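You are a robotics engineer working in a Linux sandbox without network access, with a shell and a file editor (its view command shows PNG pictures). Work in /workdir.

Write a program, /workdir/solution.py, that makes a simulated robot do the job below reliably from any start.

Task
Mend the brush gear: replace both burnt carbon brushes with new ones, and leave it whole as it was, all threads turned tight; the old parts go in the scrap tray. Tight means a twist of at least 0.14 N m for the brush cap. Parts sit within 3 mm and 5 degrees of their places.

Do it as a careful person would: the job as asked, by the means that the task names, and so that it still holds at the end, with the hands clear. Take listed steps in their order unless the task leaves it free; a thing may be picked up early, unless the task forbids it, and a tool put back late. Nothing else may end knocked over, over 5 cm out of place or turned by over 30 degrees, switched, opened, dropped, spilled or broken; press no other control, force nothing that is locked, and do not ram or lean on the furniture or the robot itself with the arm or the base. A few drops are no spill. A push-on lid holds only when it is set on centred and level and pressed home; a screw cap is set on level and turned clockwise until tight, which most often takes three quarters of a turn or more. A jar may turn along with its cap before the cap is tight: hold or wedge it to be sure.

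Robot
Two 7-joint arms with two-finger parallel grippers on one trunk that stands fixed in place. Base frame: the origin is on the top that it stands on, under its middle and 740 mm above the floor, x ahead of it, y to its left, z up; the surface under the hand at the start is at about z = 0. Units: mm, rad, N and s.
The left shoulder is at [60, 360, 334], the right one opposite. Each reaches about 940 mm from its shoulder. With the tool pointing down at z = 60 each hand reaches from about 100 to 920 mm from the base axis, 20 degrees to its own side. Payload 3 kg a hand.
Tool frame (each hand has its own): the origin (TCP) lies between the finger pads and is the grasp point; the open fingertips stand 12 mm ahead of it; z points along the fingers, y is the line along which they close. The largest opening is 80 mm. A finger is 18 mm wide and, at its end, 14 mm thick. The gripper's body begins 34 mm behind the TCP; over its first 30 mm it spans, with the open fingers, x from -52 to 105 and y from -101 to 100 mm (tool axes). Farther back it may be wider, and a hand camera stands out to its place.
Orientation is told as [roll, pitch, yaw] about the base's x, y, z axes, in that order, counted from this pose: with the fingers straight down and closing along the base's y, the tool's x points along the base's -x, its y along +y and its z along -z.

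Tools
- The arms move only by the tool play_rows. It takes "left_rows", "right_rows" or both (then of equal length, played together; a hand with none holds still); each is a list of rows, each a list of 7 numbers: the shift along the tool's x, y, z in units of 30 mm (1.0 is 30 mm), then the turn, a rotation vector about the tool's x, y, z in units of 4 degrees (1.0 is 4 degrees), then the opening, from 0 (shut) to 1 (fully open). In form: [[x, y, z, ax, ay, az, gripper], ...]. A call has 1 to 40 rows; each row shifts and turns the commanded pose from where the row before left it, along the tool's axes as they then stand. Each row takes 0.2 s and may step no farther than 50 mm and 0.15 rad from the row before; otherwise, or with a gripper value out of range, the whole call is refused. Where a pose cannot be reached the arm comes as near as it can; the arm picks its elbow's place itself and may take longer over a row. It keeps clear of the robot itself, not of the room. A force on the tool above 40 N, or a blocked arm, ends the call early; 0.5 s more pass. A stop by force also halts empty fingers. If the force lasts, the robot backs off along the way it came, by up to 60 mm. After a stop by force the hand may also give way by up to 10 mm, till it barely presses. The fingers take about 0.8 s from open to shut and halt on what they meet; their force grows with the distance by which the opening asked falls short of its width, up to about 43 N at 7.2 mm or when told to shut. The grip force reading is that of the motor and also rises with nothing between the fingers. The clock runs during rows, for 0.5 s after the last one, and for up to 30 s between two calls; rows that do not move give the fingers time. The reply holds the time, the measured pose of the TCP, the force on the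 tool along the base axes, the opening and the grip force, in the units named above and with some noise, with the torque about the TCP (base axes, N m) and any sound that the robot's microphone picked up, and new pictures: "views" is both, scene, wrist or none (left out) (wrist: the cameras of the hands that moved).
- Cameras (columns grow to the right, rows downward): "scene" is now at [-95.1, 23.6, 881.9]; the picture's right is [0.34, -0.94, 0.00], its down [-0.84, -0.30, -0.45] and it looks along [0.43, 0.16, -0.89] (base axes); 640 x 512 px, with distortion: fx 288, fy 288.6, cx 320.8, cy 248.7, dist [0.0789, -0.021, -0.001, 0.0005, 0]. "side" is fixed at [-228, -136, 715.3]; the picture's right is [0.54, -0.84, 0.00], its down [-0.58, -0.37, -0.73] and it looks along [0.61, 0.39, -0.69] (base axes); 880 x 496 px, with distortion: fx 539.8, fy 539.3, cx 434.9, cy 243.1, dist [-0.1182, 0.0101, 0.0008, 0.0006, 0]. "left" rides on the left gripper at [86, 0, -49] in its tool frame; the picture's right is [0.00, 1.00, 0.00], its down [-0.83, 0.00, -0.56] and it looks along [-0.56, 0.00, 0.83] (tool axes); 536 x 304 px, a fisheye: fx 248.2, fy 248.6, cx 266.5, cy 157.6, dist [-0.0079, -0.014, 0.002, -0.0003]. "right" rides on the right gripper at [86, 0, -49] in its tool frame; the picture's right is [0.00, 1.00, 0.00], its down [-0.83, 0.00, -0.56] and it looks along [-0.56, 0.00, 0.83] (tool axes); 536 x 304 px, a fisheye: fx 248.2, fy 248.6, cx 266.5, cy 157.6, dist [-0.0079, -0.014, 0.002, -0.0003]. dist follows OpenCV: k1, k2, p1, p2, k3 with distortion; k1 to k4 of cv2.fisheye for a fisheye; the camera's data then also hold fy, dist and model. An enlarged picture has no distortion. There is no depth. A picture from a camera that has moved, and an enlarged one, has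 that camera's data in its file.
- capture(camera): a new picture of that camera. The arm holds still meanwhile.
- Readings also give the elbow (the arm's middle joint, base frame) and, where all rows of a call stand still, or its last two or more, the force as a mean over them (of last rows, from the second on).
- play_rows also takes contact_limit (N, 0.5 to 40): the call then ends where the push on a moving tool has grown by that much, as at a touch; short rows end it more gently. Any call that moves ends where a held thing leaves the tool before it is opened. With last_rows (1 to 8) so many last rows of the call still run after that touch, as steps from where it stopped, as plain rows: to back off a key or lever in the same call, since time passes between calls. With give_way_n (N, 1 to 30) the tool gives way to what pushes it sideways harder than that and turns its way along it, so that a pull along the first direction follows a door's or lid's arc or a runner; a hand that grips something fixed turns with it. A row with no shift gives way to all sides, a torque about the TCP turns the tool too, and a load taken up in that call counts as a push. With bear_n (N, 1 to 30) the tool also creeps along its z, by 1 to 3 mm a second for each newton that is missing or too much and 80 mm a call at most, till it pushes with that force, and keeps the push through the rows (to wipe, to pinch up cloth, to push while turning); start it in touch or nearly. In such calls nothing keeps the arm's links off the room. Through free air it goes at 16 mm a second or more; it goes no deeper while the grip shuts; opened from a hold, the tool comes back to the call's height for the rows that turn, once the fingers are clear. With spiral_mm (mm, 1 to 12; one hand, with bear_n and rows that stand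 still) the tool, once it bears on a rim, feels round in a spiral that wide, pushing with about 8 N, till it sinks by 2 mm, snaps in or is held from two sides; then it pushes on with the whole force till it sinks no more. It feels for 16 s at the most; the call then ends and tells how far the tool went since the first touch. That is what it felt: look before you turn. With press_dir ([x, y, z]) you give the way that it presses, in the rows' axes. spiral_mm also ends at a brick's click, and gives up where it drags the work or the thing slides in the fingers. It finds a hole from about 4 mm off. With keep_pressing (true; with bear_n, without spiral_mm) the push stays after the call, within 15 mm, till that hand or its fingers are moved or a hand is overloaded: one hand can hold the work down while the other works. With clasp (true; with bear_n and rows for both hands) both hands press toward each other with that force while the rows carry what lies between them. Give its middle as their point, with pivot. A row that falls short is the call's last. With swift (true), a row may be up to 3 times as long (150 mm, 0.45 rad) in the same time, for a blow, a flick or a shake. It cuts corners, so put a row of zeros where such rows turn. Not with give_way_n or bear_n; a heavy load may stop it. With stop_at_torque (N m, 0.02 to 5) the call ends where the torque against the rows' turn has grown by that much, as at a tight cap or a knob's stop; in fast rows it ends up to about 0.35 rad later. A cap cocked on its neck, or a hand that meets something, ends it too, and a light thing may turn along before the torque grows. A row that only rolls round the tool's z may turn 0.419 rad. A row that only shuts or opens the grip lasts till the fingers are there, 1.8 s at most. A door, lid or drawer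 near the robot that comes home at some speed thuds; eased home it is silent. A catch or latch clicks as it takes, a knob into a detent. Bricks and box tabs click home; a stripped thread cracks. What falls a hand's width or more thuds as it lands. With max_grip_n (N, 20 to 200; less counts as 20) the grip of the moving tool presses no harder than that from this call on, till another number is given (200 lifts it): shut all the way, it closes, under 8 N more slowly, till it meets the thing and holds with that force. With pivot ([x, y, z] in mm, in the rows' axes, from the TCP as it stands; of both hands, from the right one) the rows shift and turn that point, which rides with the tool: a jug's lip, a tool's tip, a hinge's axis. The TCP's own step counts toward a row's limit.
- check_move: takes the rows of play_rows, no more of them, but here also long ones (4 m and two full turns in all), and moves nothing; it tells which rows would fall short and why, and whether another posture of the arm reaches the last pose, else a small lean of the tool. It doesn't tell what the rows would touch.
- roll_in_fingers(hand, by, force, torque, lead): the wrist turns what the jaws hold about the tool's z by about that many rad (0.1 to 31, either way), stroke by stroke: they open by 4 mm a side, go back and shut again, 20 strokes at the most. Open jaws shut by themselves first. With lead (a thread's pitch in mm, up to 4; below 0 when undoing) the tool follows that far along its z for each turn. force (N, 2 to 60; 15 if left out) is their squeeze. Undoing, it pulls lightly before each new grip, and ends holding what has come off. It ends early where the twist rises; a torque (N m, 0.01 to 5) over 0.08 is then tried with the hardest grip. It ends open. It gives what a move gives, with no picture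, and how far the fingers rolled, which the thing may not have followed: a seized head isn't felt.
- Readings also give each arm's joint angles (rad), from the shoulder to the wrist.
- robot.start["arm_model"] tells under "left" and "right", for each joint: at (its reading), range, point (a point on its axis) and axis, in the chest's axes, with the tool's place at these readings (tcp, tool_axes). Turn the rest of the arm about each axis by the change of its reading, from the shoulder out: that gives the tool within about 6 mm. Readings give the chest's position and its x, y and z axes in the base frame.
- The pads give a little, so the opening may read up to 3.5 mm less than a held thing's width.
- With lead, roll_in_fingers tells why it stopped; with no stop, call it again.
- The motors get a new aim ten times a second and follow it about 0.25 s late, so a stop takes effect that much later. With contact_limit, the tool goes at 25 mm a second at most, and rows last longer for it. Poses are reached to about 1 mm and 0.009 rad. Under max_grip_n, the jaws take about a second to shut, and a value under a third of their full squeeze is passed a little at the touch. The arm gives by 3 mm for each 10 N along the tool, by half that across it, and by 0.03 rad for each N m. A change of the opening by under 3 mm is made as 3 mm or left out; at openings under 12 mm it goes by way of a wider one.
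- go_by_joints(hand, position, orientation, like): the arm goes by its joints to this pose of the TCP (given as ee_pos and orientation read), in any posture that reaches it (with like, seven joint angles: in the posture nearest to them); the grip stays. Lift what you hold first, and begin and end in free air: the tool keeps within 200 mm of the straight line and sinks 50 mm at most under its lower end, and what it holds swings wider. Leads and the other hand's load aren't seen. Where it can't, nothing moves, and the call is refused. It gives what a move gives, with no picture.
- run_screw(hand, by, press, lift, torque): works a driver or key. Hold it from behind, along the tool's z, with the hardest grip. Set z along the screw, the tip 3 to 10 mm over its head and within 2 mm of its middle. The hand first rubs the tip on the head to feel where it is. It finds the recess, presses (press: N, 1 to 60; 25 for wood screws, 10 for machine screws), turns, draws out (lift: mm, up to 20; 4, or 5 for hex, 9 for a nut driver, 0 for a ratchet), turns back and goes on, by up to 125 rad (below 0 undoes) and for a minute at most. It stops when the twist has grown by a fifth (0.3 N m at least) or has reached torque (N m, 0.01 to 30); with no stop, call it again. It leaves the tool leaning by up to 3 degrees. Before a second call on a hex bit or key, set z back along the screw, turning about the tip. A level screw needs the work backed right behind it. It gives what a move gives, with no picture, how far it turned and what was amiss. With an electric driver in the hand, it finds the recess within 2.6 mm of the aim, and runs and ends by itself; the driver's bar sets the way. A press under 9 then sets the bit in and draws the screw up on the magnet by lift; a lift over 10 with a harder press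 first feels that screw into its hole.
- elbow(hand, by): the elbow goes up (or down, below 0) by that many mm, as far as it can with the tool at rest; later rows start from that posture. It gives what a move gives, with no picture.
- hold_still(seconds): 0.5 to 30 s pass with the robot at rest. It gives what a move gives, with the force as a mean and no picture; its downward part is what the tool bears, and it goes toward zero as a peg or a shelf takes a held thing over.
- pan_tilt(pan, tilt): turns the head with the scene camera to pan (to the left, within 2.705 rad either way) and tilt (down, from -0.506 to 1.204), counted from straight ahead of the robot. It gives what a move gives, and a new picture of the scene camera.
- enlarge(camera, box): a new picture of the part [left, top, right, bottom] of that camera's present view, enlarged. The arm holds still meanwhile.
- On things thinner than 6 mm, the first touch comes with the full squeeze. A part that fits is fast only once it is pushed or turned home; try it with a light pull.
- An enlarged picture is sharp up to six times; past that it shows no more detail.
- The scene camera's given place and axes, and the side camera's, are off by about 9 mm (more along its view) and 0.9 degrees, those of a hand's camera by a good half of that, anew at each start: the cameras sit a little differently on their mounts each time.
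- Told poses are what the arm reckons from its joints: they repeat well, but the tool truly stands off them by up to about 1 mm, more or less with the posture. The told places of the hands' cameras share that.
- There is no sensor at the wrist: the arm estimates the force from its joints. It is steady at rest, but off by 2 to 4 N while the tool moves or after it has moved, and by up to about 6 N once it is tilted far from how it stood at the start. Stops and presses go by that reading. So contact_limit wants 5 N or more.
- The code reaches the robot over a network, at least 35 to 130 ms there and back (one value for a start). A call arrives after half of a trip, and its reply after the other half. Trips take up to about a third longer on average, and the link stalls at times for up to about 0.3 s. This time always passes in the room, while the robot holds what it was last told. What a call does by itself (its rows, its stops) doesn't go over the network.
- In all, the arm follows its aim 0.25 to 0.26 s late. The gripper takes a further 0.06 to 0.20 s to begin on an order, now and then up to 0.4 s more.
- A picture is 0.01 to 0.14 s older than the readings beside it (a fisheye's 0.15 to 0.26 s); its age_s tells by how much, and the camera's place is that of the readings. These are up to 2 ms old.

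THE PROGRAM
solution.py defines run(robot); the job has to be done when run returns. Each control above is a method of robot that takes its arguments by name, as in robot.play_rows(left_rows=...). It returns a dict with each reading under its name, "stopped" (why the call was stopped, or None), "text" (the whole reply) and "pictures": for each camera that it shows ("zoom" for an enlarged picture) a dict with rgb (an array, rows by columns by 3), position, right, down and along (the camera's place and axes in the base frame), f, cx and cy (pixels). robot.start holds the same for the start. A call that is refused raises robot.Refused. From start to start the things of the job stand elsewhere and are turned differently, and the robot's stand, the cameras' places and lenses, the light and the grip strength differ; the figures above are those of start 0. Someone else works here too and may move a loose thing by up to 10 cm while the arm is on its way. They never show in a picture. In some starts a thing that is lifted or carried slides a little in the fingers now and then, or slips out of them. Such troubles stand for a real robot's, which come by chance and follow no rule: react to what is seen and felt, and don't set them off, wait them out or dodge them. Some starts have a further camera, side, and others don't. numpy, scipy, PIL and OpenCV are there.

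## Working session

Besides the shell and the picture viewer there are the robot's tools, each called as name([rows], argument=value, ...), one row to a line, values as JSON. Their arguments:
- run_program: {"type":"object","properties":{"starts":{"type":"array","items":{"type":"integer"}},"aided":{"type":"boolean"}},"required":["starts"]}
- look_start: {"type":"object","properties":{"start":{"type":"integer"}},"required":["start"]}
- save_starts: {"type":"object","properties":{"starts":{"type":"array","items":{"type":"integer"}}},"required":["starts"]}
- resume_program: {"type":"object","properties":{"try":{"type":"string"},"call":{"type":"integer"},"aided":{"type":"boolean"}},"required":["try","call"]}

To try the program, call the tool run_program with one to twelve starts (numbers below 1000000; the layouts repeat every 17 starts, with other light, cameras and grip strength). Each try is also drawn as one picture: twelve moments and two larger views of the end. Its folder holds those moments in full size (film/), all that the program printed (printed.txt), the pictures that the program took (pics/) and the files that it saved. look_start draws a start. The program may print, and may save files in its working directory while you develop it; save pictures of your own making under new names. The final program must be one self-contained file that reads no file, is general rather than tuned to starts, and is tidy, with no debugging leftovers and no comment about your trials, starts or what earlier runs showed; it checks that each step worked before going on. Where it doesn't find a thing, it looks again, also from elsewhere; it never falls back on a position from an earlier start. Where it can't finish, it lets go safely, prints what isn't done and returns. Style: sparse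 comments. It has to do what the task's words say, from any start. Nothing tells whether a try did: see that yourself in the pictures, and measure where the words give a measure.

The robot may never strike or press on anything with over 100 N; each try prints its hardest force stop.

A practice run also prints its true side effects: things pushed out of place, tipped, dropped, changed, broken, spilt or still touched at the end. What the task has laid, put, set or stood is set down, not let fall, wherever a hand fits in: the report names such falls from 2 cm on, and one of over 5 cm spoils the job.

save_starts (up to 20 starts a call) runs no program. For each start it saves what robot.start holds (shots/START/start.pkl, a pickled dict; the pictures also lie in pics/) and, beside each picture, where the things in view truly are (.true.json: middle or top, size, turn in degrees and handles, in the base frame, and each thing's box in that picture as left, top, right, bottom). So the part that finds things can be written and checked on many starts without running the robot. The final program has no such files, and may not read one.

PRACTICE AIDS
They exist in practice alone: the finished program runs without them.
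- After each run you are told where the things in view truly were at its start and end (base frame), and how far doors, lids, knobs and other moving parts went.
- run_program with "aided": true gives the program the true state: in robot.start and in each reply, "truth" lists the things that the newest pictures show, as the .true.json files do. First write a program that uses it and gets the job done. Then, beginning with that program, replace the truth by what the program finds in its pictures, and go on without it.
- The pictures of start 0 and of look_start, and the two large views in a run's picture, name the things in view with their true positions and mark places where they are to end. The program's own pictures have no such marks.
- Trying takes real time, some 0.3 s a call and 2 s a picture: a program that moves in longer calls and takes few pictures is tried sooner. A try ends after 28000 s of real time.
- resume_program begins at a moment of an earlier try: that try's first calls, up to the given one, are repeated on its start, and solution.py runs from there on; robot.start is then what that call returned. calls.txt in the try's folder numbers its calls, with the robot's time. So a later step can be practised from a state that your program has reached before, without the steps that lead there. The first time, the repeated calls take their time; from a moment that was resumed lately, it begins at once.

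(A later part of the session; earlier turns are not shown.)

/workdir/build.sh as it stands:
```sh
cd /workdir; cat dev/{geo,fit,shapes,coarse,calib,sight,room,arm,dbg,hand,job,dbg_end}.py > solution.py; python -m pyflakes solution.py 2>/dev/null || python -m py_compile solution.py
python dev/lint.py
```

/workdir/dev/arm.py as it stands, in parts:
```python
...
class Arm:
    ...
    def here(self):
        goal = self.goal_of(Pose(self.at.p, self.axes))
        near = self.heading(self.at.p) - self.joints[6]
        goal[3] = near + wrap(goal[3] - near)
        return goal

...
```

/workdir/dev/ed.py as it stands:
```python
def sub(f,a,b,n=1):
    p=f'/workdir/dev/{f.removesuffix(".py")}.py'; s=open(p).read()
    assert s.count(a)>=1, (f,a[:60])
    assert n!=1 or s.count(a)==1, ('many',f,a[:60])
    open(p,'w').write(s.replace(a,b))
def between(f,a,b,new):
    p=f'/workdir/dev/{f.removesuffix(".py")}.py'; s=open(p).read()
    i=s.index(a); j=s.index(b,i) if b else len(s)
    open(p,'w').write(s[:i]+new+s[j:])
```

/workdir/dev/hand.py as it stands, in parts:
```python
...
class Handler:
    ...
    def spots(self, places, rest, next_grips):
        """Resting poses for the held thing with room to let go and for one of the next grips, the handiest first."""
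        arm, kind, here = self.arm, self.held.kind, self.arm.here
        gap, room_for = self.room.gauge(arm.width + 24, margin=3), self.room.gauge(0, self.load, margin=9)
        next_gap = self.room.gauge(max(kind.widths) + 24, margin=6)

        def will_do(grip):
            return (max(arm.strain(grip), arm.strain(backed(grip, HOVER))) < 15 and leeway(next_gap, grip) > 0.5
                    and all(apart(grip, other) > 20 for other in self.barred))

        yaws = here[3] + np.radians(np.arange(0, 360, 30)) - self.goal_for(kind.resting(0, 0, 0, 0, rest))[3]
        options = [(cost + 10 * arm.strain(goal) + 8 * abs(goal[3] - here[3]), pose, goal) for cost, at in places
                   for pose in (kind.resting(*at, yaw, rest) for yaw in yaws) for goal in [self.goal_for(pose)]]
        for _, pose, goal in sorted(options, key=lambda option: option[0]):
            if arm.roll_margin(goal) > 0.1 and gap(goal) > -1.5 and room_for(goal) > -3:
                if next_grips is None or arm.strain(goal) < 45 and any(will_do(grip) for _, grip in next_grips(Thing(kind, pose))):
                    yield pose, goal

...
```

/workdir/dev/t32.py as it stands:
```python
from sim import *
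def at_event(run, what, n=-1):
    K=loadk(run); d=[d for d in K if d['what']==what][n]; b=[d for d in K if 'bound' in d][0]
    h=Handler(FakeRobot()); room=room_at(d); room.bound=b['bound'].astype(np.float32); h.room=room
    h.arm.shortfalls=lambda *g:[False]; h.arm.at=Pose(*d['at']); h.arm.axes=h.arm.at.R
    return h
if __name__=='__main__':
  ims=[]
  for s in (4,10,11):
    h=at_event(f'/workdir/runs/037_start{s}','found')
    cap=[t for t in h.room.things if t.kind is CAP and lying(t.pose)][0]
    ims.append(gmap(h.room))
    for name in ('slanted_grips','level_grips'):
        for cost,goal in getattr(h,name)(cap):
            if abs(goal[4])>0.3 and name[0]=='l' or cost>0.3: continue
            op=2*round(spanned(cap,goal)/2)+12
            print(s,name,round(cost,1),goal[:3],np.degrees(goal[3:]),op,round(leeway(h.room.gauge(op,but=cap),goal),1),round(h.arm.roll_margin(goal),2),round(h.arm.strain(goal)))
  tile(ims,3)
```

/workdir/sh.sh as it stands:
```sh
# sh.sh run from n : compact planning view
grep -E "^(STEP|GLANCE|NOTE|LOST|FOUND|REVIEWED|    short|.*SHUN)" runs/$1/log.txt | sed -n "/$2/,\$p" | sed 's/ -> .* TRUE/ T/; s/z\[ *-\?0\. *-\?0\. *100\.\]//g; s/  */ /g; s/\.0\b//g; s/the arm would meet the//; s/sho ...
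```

```bash
cd /workdir/dev && python - <<'E'
from ed import *
sub('hand',"yaws = here[3] + np.radians(np.arange(0, 360, 30)) - self.goal_for","yaws = here[3] + np.radians(np.arange(0, 360, 20)) - self.goal_for")
E
(python t35.py 2 c; python t35.py 4 b) > ../tmp/o1.txt 2>&1 & (python t35.py 3 c; python t35.py 5 b) > ../tmp/o2.txt 2>&1; wait; cat ../tmp/o1.txt ../tmp/o2.txt | grep -v NOTE | sed 's/brush /c /g' | cut -c1-150
```

```text
L0 2 [127 126  19] OK 7s c y61p0 @160,148,19s9 c y41p35 @286,202,20s21 c y143p0
L2 2 [160 152  14] OK 34s c y-7p0 @268,256,14s7 c y30p35 @232,220,22s0 c y215p0 @250,238,19s14 c y55p35 @250,238,20s0 c y237p0
L4 1 [ 55 128  14] OK 31s c y60p35 @214,220,22s0 c y188p0 @232,220,19s18 c y48p35 @286,382,20s0 c y118p0
L6 1 [-121 -126   14] OK 33s c y122p0 @124,130,14s34 c y30p35 @124,166,22s0 c y114p0 @124,130,19s34 c y34p35 @340,-212,20s5 c y-47p0
L8 1 [229 202  19] OK 3s c y-19p35 @340,364,20s33 c y54p0
L10 2 [163 179  14] OK 28s c y-3p0 @268,310,14s26 c y0p35 @268,220,22s0 c y242p0 @268,220,19s0 c y82p35 @268,220,20s0 c y175p0
L12 1 [  51 -127   19] the hand cannot get at a c cap 1s 
L14 1 [-83 -91  14] OK 33s c y138p0 @178,148,14s0 takeT c y127p-25 @178,238,14s0 c y0p35 @196,220,22s0 c y118p0 @304,-140,19s1 c y118p35 @268,-104,20s
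L16 2 [-123 -123   19] OK 6s c y-28p0 @286,346,19s14 c y-18p35 @340,364,20s31 c y54p0
L0 2 [ 81 184   6] OK 7s y170p-12 @264,39,94s0 y-10p48 @160,148,23s20 y140p0
L2 2 [254 266  10] the hand cannot get at a new c 10s 
L4 1 [-36 155  10] OK 9s y114p0 @351,123,98s0 y-6p48 @322,-176,23s0 y-46p0
L6 1 [-36 131  10] OK 23s y107p12 @313,89,98s0 y7p48 @124,184,23s0 y127p-12
L8 2 [-66 157  10] OK 19s y-1p0 @265,37,98s0 y-1p48 @88,148,23s0 y139p-12
L10 2 [ 95 108   6] OK 20s y107p12 @266,38,94s0 y77p48 @178,256,23s0 y137p-12
L12 2 [178 137  10] OK 21s y157p-12 @264,41,98s0 y87p48 @232,274,23s0 y127p-12
L14 2 [ 11 109   6] OK 7s y-44p0 @265,41,94s0 y76p48 @160,130,23s28 y146p0
L16 2 [-80 117   6] OK 22s y281p0 @266,39,94s0 y81p48 @88,148,23s0 y141p-12
L1 2 [ -88 -152   19] OK 6s c y38p-25 @340,-104,19s0 c y118p35 @268,256,20s1 c y236p0
L3 1 [270 162  19] OK 4s c y46p0 @304,328,19s0 c y-14p35 @286,310,20s0 c y176p0
L5 1 [297 151  19] OK 5s c y126p0 @286,346,19s14 c y-14p35 @340,346,20s17 c y83p0
L7 1 [  82 -109   14] the hand cannot get at a c cap 1s 
L9 1 [ 27 154  14] OK 10s c y148p0 @160,166,14s22 c y0p35 @214,202,22s32 c y45p35 @268,256,20s0 c y236p0
L11 2 [162 226  19] OK 5s c y184p-12 @268,202,19s19 c y74p35 @268,238,20s0 c y236p0
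L13 2 [209 213  14] OK 46s c y-30p35 @268,202,22s0 c y243p-25 @268,220,19s0 guard y255p0 @286,-140,19s15 c y63p0 @178,166,19s12 c y43p35 @250,220,20s0
L15 2 [-111 -136   14] the hand cannot get at a c cap 1s 
L1 2 [162 329  10] the hand cannot get at a new c 12s 
L3 1 [ 5 99 10] OK 13s guard y45p0 @394,310,19s0 y-37p0 @245,17,98s0 y13p48 @196,166,23s4 y233p0
L5 1 [-36 188   6] OK 8s y140p-12 @280,55,94s0 y0p48 @286,382,23s25 y250p0
L7 2 [-34 204   6] OK 29s y113p-12 @264,40,94s0 y83p48 @106,166,23s0 y123p-12
L9 2 [-33 136   6] OK 8s y-21p0 @299,75,94s0 y-21p48 @358,-176,23s0 y-41p0
L11 1 [ 64 149   6] OK 24s y188p0 @316,88,94s0 y98p48 @214,274,23s0 y208p-12
L13 2 [389 194  10] the hand cannot get at a new c 12s 
L15 1 [ 71 175   6] OK 13s guard y75p0 @142,76,19s14 y146p0 @314,88,94s0 y56p48 @196,166,23s9 y146p0
```

```bash
cd /workdir && bash build.sh
```

```text
attr? 1082 job __dict__
unused: ['TRUTH', 'VERBOSE']
```

run_program(starts=[65,63,84,83,31,10,1,3], aided=true)

```text
start 65: the program ran to its end; ended at 843 s after 523 calls; force stops 0; side effects: none; picture: runs/052_start65/film.png
truly, at the start (base frame, mm): new carbon brush middle [399.0, 200.0, 6.0], turned -172.0 degrees; new carbon brush middle [164.0, 131.0, 23.0], turned 95.0 degrees; brush guard middle [290.0, 64.0, 104.0], turned -135.0 degrees; scrap top [495.0, 240.0, 4.0], turned -128.0 degrees; yellow coil middle [523.0, 460.0, 12.0], turned -116.0 degrees; leaflet middle [612.0, 7.0, 133.0], turned -143.0 degrees; blue coil middle [590.0, 534.0, 12.0], turned -150.0 degrees; blue coil middle [590.0, 392.0, 12.0], turned -139.0 degrees; red coil middle [654.0, 463.0, 12.0], turned -155.0 degrees; scrap tray middle [495.0, 240.0, 15.0], turned -128.0 degrees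; hand nut middle [633.0, 315.0, 8.0], turned -135.0 degrees; connection board middle [721.0, 368.0, 9.0], turned -135.0 degrees
truly, at the end (base frame, mm): new carbon brush middle [315.0, 89.0, 81.0], turned 45.0 degrees; new carbon brush middle [265.0, 39.0, 81.0], turned 46.0 degrees; brush guard middle [290.0, 64.0, 104.0], turned -135.0 degrees; burnt carbon brush middle [479.0, 220.0, 27.0], turned -135.0 degrees; burnt carbon brush middle [511.0, 261.0, 27.0], turned 165.0 degrees; scrap top [495.0, 240.0, 4.0], turned -128.0 degrees; leaflet middle [612.0, 7.0, 133.0], turned -143.0 degrees; scrap tray middle [495.0, 240.0, 15.0], turned -128.0 degrees
test lane [ 34. -88.  60.] 0
lost new brush [369.1  32.1 121.1] yaw46.9 z[ 28. -26.  93.] 437.6
found new brush [386.   15.9  10. ] yaw43.7 z[ 69. -72.   0.] 458.8
lane local [  34. -103.   10.]
end 842.6

start 63: the program ran to its end; ended at 746 s after 483 calls; force stops 0; side effects: none; picture: runs/052_start63/film.png
truly, at the start (base frame, mm): new carbon brush middle [296.0, 248.0, 23.0], turned 165.0 degrees; new carbon brush middle [406.0, 158.0, 6.0], turned 85.0 degrees; brush guard middle [290.0, 64.0, 104.0], turned -135.0 degrees; scrap top [484.0, 214.0, 4.0], turned -146.0 degrees; leaflet middle [561.0, -9.0, 133.0], turned -127.0 degrees; yellow coil middle [523.0, 460.0, 12.0], turned -116.0 degrees; blue coil middle [590.0, 392.0, 12.0], turned -139.0 degrees; blue coil middle [590.0, 534.0, 12.0], turned -150.0 degrees; scrap tray middle [484.0, 214.0, 15.0], turned -146.0 degrees; hand nut middle [633.0, 315.0, 8.0], turned -135.0 degrees; red coil middle [654.0, 463.0, 12.0], turned -155.0 degrees
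truly, at the end (base frame, mm): new carbon brush middle [266.0, 39.0, 81.0], turned 45.0 degrees; new carbon brush middle [314.0, 88.0, 81.0], turned -135.0 degrees; brush guard middle [290.0, 64.0, 104.0], turned -135.0 degrees; burnt carbon brush middle [464.0, 199.0, 27.0], turned -135.0 degrees; scrap top [484.0, 214.0, 4.0], turned -146.0 degrees; leaflet middle [561.0, -9.0, 133.0], turned -127.0 degrees; scrap tray middle [484.0, 214.0, 15.0], turned -146.0 degrees
test lane [ 19. -85.  60.] 57
lost new brush [358.3  21.7 177.5] yaw58.8 z[ 32. -19.  93.] 425.7
found new brush [382.3   8.9  10. ] yaw58.8 z[ 86. -52.   0.] 447.2
lane local [  25. -104.   10.]
end 746.3

start 84: the program ran to its end; ended at 750 s after 463 calls; force stops 2, the hardest at 40 N; side effects: none; picture: runs/052_start84/film.png
truly, at the start (base frame, mm): new carbon brush middle [154.0, 131.0, 23.0], turned -133.0 degrees; new carbon brush middle [326.0, -24.0, 23.0], turned 0.0 degrees; brush guard middle [290.0, 64.0, 104.0], turned -135.0 degrees; scrap top [487.0, 162.0, 4.0], turned -129.0 degrees; leaflet middle [539.0, -44.0, 133.0], turned -135.0 degrees; yellow coil middle [523.0, 460.0, 12.0], turned -116.0 degrees; blue coil middle [590.0, 392.0, 12.0], turned -139.0 degrees; hand nut middle [633.0, 315.0, 8.0], turned -135.0 degrees; red coil middle [654.0, 463.0, 12.0], turned -155.0 degrees; blue coil middle [590.0, 534.0, 12.0], turned -150.0 degrees; scrap tray middle [487.0, 162.0, 15.0], turned -129.0 degrees; connection board middle [721.0, 368.0, 9.0], turned -135.0 degrees
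truly, at the end (base frame, mm): new carbon brush middle [265.0, 39.0, 81.0], turned -135.0 degrees; new carbon brush middle [314.0, 88.0, 81.0], turned -135.0 degrees; brush guard middle [290.0, 64.0, 104.0], turned -135.0 degrees; burnt carbon brush middle [472.0, 141.0, 27.0], turned -135.0 degrees; burnt carbon brush middle [504.0, 182.0, 27.0], turned -135.0 degrees; scrap top [487.0, 162.0, 4.0], turned -129.0 degrees; leaflet middle [539.0, -44.0, 133.0], turned -135.0 degrees; scrap tray middle [487.0, 162.0, 15.0], turned -129.0 degrees
CLINGS
test lane [ 49. -89.  60.] 0
lost new brush [383.   41.7 121.5] yaw36.1 z[ 22. -31.  92.] 356.5
found new brush [396.8  24.1  10. ] yaw36.0 z[ 59. -81.   0.] 398.9
lane local [  48. -103.   10.]
end 750.1

start 83: the program ran to its end; ended at 927 s after 659 calls; force stops 0; side effects: none; picture: runs/052_start83/film.png
truly, at the start (base frame, mm): new carbon brush middle [382.0, -24.0, 23.0], turned -84.0 degrees; new carbon brush middle [241.0, 256.0, 23.0], turned 0.0 degrees; brush guard middle [290.0, 64.0, 104.0], turned -135.0 degrees; scrap top [490.0, 194.0, 4.0], turned -147.0 degrees; leaflet middle [556.0, -63.0, 133.0], turned -142.0 degrees; yellow coil middle [523.0, 460.0, 12.0], turned -116.0 degrees; blue coil middle [590.0, 392.0, 12.0], turned -139.0 degrees; scrap tray middle [490.0, 194.0, 15.0], turned -147.0 degrees; hand nut middle [633.0, 315.0, 8.0], turned -135.0 degrees; red coil middle [654.0, 463.0, 12.0], turned -155.0 degrees; blue coil middle [590.0, 534.0, 12.0], turned -150.0 degrees
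truly, at the end (base frame, mm): new carbon brush middle [314.0, 89.0, 81.0], turned 45.0 degrees; new carbon brush middle [265.0, 39.0, 81.0], turned 45.0 degrees; brush guard middle [290.0, 64.0, 104.0], turned -135.0 degrees; burnt carbon brush middle [469.0, 181.0, 27.0], turned -135.0 degrees; burnt carbon brush middle [513.0, 209.0, 27.0], turned -135.0 degrees; scrap top [491.0, 194.0, 4.0], turned -147.0 degrees; leaflet middle [556.0, -63.0, 133.0], turned -142.0 degrees; scrap tray middle [491.0, 194.0, 15.0], turned -147.0 degrees
test lane [ -4. -97.  60.] 0
lost new brush [349.2  -1.2 120.8] yaw124.2 z[ 21. -32.  93.] 334.5
found new brush [361.8 -19.7   6. ] yaw60.2 z[ 55. -83.   0.] 360.0
lane local [  -7. -110.    6.]
LOST a part has slipped from the fingers
lost brush cap [ 267.1 -102.7  115.6] yaw-144.1 z[ -1.  -0. 100.] 385.6
found brush cap [ 58.2 -39.6  18.8] yaw40.8 z[76. 65.  0.] 422.2
end 926.7

start 31: the program ran to its end; ended at 742 s after 487 calls; force stops 0; side effects: none; picture: runs/052_start31/film.png
truly, at the start (base frame, mm): new carbon brush middle [399.0, 200.0, 6.0], turned -172.0 degrees; new carbon brush middle [164.0, 131.0, 23.0], turned 95.0 degrees; brush guard middle [290.0, 64.0, 104.0], turned -135.0 degrees; scrap top [495.0, 240.0, 4.0], turned -128.0 degrees; leaflet middle [612.0, 7.0, 133.0], turned -143.0 degrees; yellow coil middle [523.0, 460.0, 12.0], turned -116.0 degrees; blue coil middle [590.0, 392.0, 12.0], turned -139.0 degrees; blue coil middle [590.0, 534.0, 12.0], turned -150.0 degrees; red coil middle [654.0, 463.0, 12.0], turned -155.0 degrees; hand nut middle [633.0, 315.0, 8.0], turned -135.0 degrees; scrap tray middle [495.0, 240.0, 15.0], turned -128.0 degrees; connection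 board middle [721.0, 368.0, 9.0], turned -135.0 degrees
truly, at the end (base frame, mm): new carbon brush middle [315.0, 89.0, 81.0], turned -135.0 degrees; new carbon brush middle [265.0, 39.0, 81.0], turned -135.0 degrees; brush guard middle [290.0, 64.0, 104.0], turned -135.0 degrees; burnt carbon brush middle [481.0, 216.0, 27.0], turned -135.0 degrees; burnt carbon brush middle [513.0, 258.0, 27.0], turned -135.0 degrees; scrap top [495.0, 240.0, 4.0], turned -128.0 degrees; leaflet middle [612.0, 7.0, 133.0], turned -143.0 degrees; scrap tray middle [495.0, 240.0, 15.0], turned -128.0 degrees
test lane [ 42. -91.  60.] 0
lost new brush [379.1  34.1 120.9] yaw-59.1 z[ 19. -32.  93.] 393.1
found new brush [390.2  13.1   6. ] yaw-58.8 z[ 52. -86.   0.] 413.7
lane local [  36. -107.    6.]
end 742.5

start 10: the program ran to its end; ended at 365 s after 230 calls; force stops 0; side effects: none; picture: runs/052_start10/film.png
truly, at the start (base frame, mm): new carbon brush middle [215.0, 248.0, 23.0], turned 82.0 degrees; new carbon brush middle [275.0, 221.0, 23.0], turned -135.0 degrees; brush guard middle [290.0, 64.0, 104.0], turned -135.0 degrees; scrap top [459.0, 222.0, 4.0], turned -135.0 degrees; leaflet middle [531.0, 22.0, 133.0], turned -136.0 degrees; yellow coil middle [523.0, 460.0, 12.0], turned -116.0 degrees; scrap tray middle [459.0, 222.0, 15.0], turned -135.0 degrees; blue coil middle [590.0, 392.0, 12.0], turned -139.0 degrees; hand nut middle [633.0, 315.0, 8.0], turned -135.0 degrees; blue coil middle [590.0, 534.0, 12.0], turned -150.0 degrees; red coil middle [654.0, 463.0, 12.0], turned -155.0 degrees; connection board middle [721.0, 368.0, 9.0], turned -135.0 degrees
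truly, at the end (base frame, mm): new carbon brush middle [215.0, 248.0, 23.0], turned 82.0 degrees; new carbon brush middle [365.0, 31.0, 6.0], turned -87.0 degrees; brush cap middle [321.0, 346.0, 14.0], turned 133.0 degrees; brush cap middle [284.0, 291.0, 14.0], turned 132.0 degrees; brush guard middle [195.0, 148.0, 30.0], turned -175.0 degrees; burnt carbon brush middle [442.0, 203.0, 27.0], turned -135.0 degrees; burnt carbon brush middle [479.0, 241.0, 27.0], turned -134.0 degrees; scrap top [459.0, 222.0, 4.0], turned -135.0 degrees; leaflet middle [531.0, 22.0, 133.0], turned -136.0 degrees; scrap tray middle [459.0, 222.0, 15.0], turned -135.0 degrees
test lane [ -4. -92.  60.] 64
lost new brush [346.3   0.  185.6] yaw-120.7 z[ 33. -19.  93.] 329.5
found new brush [363.3  31.8   6. ] yaw153.0 z[80. 59.  0.] 352.3
lane local [ 29. -76.   6.]
Stopped: the hand cannot get at a new brush. Not done: fitting new brush 1, fitting new brush 2, screwing on cap 1, screwing on cap 2, putting the guard back, taking the hand away.

start 1: the program ran to its end; ended at 417 s after 318 calls; force stops 0; side effects: none; picture: runs/052_start1/film.png
truly, at the start (base frame, mm): new carbon brush middle [231.0, 426.0, 23.0], turned 59.0 degrees; new carbon brush middle [340.0, 293.0, 23.0], turned 44.0 degrees; brush guard middle [325.0, 99.0, 104.0], turned -135.0 degrees; scrap top [487.0, 224.0, 4.0], turned -30.0 degrees; leaflet middle [639.0, 59.0, 133.0], turned -130.0 degrees; yellow coil middle [559.0, 495.0, 12.0], turned -116.0 degrees; blue coil middle [626.0, 569.0, 12.0], turned -150.0 degrees; scrap tray middle [487.0, 224.0, 15.0], turned -30.0 degrees; blue coil middle [626.0, 428.0, 12.0], turned -139.0 degrees; red coil middle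 [689.0, 499.0, 12.0], turned -155.0 degrees
truly, at the end (base frame, mm): new carbon brush middle [231.0, 426.0, 23.0], turned 59.0 degrees; new carbon brush middle [342.0, -53.0, 23.0], turned -120.0 degrees; brush cap middle [266.0, 238.0, 14.0], turned 166.0 degrees; brush cap middle [286.0, 291.0, 14.0], turned -137.0 degrees; brush guard middle [197.0, 149.0, 30.0], turned -155.0 degrees; burnt carbon brush middle [513.0, 210.0, 27.0], turned -135.0 degrees; burnt carbon brush middle [465.0, 235.0, 27.0], turned -135.0 degrees; scrap top [487.0, 224.0, 4.0], turned -30.0 degrees; leaflet middle [639.0, 59.0, 133.0], turned -130.0 degrees; scrap tray middle [487.0, 224.0, 15.0], turned -30.0 degrees
test lane [ -4. -96.  60.] 0
lost new brush [381.8  34.2 120.9] yaw-132.1 z[ 28. -25.  93.] 295.2
found new brush [386.9  14.9  10. ] yaw-141.2 z[ 63. -78.   0.] 315.8
lane local [ -15. -105.   10.]
Stopped: there is no way to where the hand is needed. Not done: fitting new brush 1, fitting new brush 2, screwing on cap 1, screwing on cap 2, putting the guard back, taking the hand away.

start 3: the program ran to its end; ended at 343 s after 228 calls; force stops 0; side effects: none; picture: runs/052_start3/film.png
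truly, at the start (base frame, mm): new carbon brush middle [94.0, 56.0, 23.0], turned -133.0 degrees; new carbon brush middle [189.0, 81.0, 23.0], turned 163.0 degrees; brush guard middle [219.0, -7.0, 104.0], turned -135.0 degrees; scrap top [369.0, 123.0, 4.0], turned 135.0 degrees; leaflet middle [510.0, -24.0, 133.0], turned -135.0 degrees; blue coil middle [520.0, 322.0, 12.0], turned -139.0 degrees; hand nut middle [562.0, 244.0, 8.0], turned -135.0 degrees; red coil middle [583.0, 392.0, 12.0], turned -155.0 degrees; connection board middle [651.0, 297.0, 9.0], turned -135.0 degrees; yellow coil middle [453.0, 389.0, 12.0], turned -116.0 degrees; blue coil middle [520.0, 463.0, 12.0], turned -150.0 degrees; scrap tray middle [369.0, 123.0, 15.0], turned 135.0 degrees
truly, at the end (base frame, mm): new carbon brush middle [94.0, 56.0, 23.0], turned -133.0 degrees; new carbon brush middle [318.0, -33.0, 10.0], turned 28.0 degrees; brush cap middle [303.0, 326.0, 14.0], turned 134.0 degrees; brush cap middle [428.0, 219.0, 14.0], turned -154.0 degrees; brush guard middle [178.0, 149.0, 30.0], turned -155.0 degrees; burnt carbon brush middle [388.0, 104.0, 27.0], turned -135.0 degrees; burnt carbon brush middle [351.0, 143.0, 27.0], turned -135.0 degrees; scrap top [369.0, 123.0, 4.0], turned 135.0 degrees; leaflet middle [510.0, -24.0, 133.0], turned -135.0 degrees; scrap tray middle [369.0, 123.0, 15.0], turned 135.0 degrees
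test lane [ 48. -97.  60.] 38
lost new brush [319.3 -38.8 158.3] yaw36.3 z[ 10. -14.  99.] 303.3
found new brush [317.5 -32.   10. ] yaw29.5 z[-49.  87.   0.] 325.6
lane local [ 52. -88.  10.]
Stopped: the hand cannot get at a new brush. Not done: fitting new brush 1, fitting new brush 2, screwing on cap 1, screwing on cap 2, putting the guard back, taking the hand away.
```

```bash
cd /workdir && bash sh.sh 052_start1 "TEST LANE" 40 2; grep -v "^    s" runs/052_start1/log.txt | grep -A12 Traceback | grep "line" | cut -c1-80;  grep "^  t" runs/052_start1/log.txt | tail -32 | head -14 | cut -c1-230
```

```text
NOTE TEST LANE [387.8 29.1 60. -0.7 0.4] 0
LOST new brush [381.8 34.2 120.9] yaw-132.1 z[ 28. -25. 93.] TRUE [340, 293, 23] yaw44 tilt0 
FOUND new brush [386.9 14.9 10. ] yaw-141.2 z[ 63. -78. 0.] TRUE [389, 14, 10] yaw-141 tilt90 
NOTE grips 0
NOTE grips 28
GLANCE 217 new brush [386.9 14.9 10. ] yaw-141.2 z[ 63. -78. 0.] T [389, 14, 10] yaw-141 tilt90
NOTE grips 1
GLANCE 235 new brush [347.7 124.3 98. ] yaw-81.1 z[99. 15. -0.] T [352, 125, 98] yaw-81 tilt90
NOTE grips 54
GLANCE 255 new brush [ 394. -104. 23.] yaw-101.1 T [395, -103, 23] yaw-101 tilt0
 short [([347, 125, 156], 135, -1)] (row 1: joint 5, 6 at its end (1 is at the shoulder);  62 mm and 0 rad
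 short [([347, 125, 156], 135, -1)] (row 2: joint 5, 6 at its end (1 is at the shoulder);  38 mm and 0.017 rad
  File "solution.py", line 1872, in run
  File "solution.py", line 1803, in fit_brush
  File "solution.py", line 1777, in mount
  File "solution.py", line 1557, in insist
  File "solution.py", line 1770, in persist
  File "solution.py", line 1786, in push_in
  t348.2 n1 p[352.4 125.2 102.3] y8.9 p12.2 w29.8 f[-1.  -0.1  1.1] tz-0.08 e[ 157. -166.  578.] j-0.2 
  t349.4 n2 p[360.7 126.  141.7] y8.9 p12.2 w29.8 f[-1.8  0.3 -1.1] tz0.01 e[ 153. -182.  592.] j-0.2 
  t351.0 n4 p[394.4 132.8 141.5] y8.9 p40.8 w36.0 f[-0.5  0.1  1. ] tz0.0 e[ 230. -151.  518.] j-0.1 
  t352.4 n4 p[404.  133.4 135.8] y8.9 p48.0 w36.0 f[0.6 0.4 0.6] tz-0.19 e[ 254. -145.  485.] j-0.1 
  t355.6 n1 p[390.6 132.5 123.4] y8.9 p48.0 w36.0 f[ 0.2 -0.3  0.5] tz-0.14 e[ 249. -143.  489.] j-0.1 
  t357.4 n6 p[369.7 128.2 103.9] y8.9 p48.0 w36.0 f[0.8 0.  1. ] tz-0.11 e[ 242. -142.  495.] j-0.1 {'contact_limit': 12}
  t358.8 n2 p[369.7 128.2 103.9] y8.9 p48.0 w11.8 f[0.8 0.  1.1] tz-0.1 e[ 242. -142.  495.] j-0.1 {'max_grip_n': 200}
  t362.3 n3 p[369.5 128.2 116.2] y8.9 p48.0 w11.8 f[ 0.3  0.2 -0.4] tz-0.22 e[ 240. -145.  502.] j-0.1 
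  t364.2 n6 p[375.3  51.1 126.2] y2.2 p18.1 w11.8 f[-0.9  0.3  1. ] tz-0.08 e[ 163. -207.  604.] j-0.2 
  t366.3 n6 p[384.3 -64.5 126.4] y-7.8 p-26.8 w11.8 f[-1.6  0.3  0.7] tz0.18 e[ 119. -269.  642.] j-0.9 
  t368.4 n6 p[ 388.  -103.1   72.7] y-11.1 p-41.8 w11.8 f[-2.  -1.7  2. ] tz0.4 e[-29. -95. 503.] j-1.3 
  t370.8 n5 p[ 387.2 -102.2   55.8] y-11.1 p-41.8 w11.8 f[-2.7 -0.5  2. ] tz0.26 e[-20. -90. 500.] j-1.1 {'contact_limit': 8}
  t374.2 n16 p[ 388.8 -101.8   41.8] y-11.1 p-41.8 w11.8 f[-2.8 -0.3  1.5] tz0.18 e[ -9. -83. 492.] j-0.9 {'contact_limit': 6} stopped in row 12 (right hand): the force on the tool changed by as much as was asked
  t375.2 n1 p[ 388.8 -101.8   41.7] y-11.1 p-41.8 w29.8 f[-2.9 -0.5  1.1] tz0.19 e[ -9. -83. 492.] j-0.9 
```

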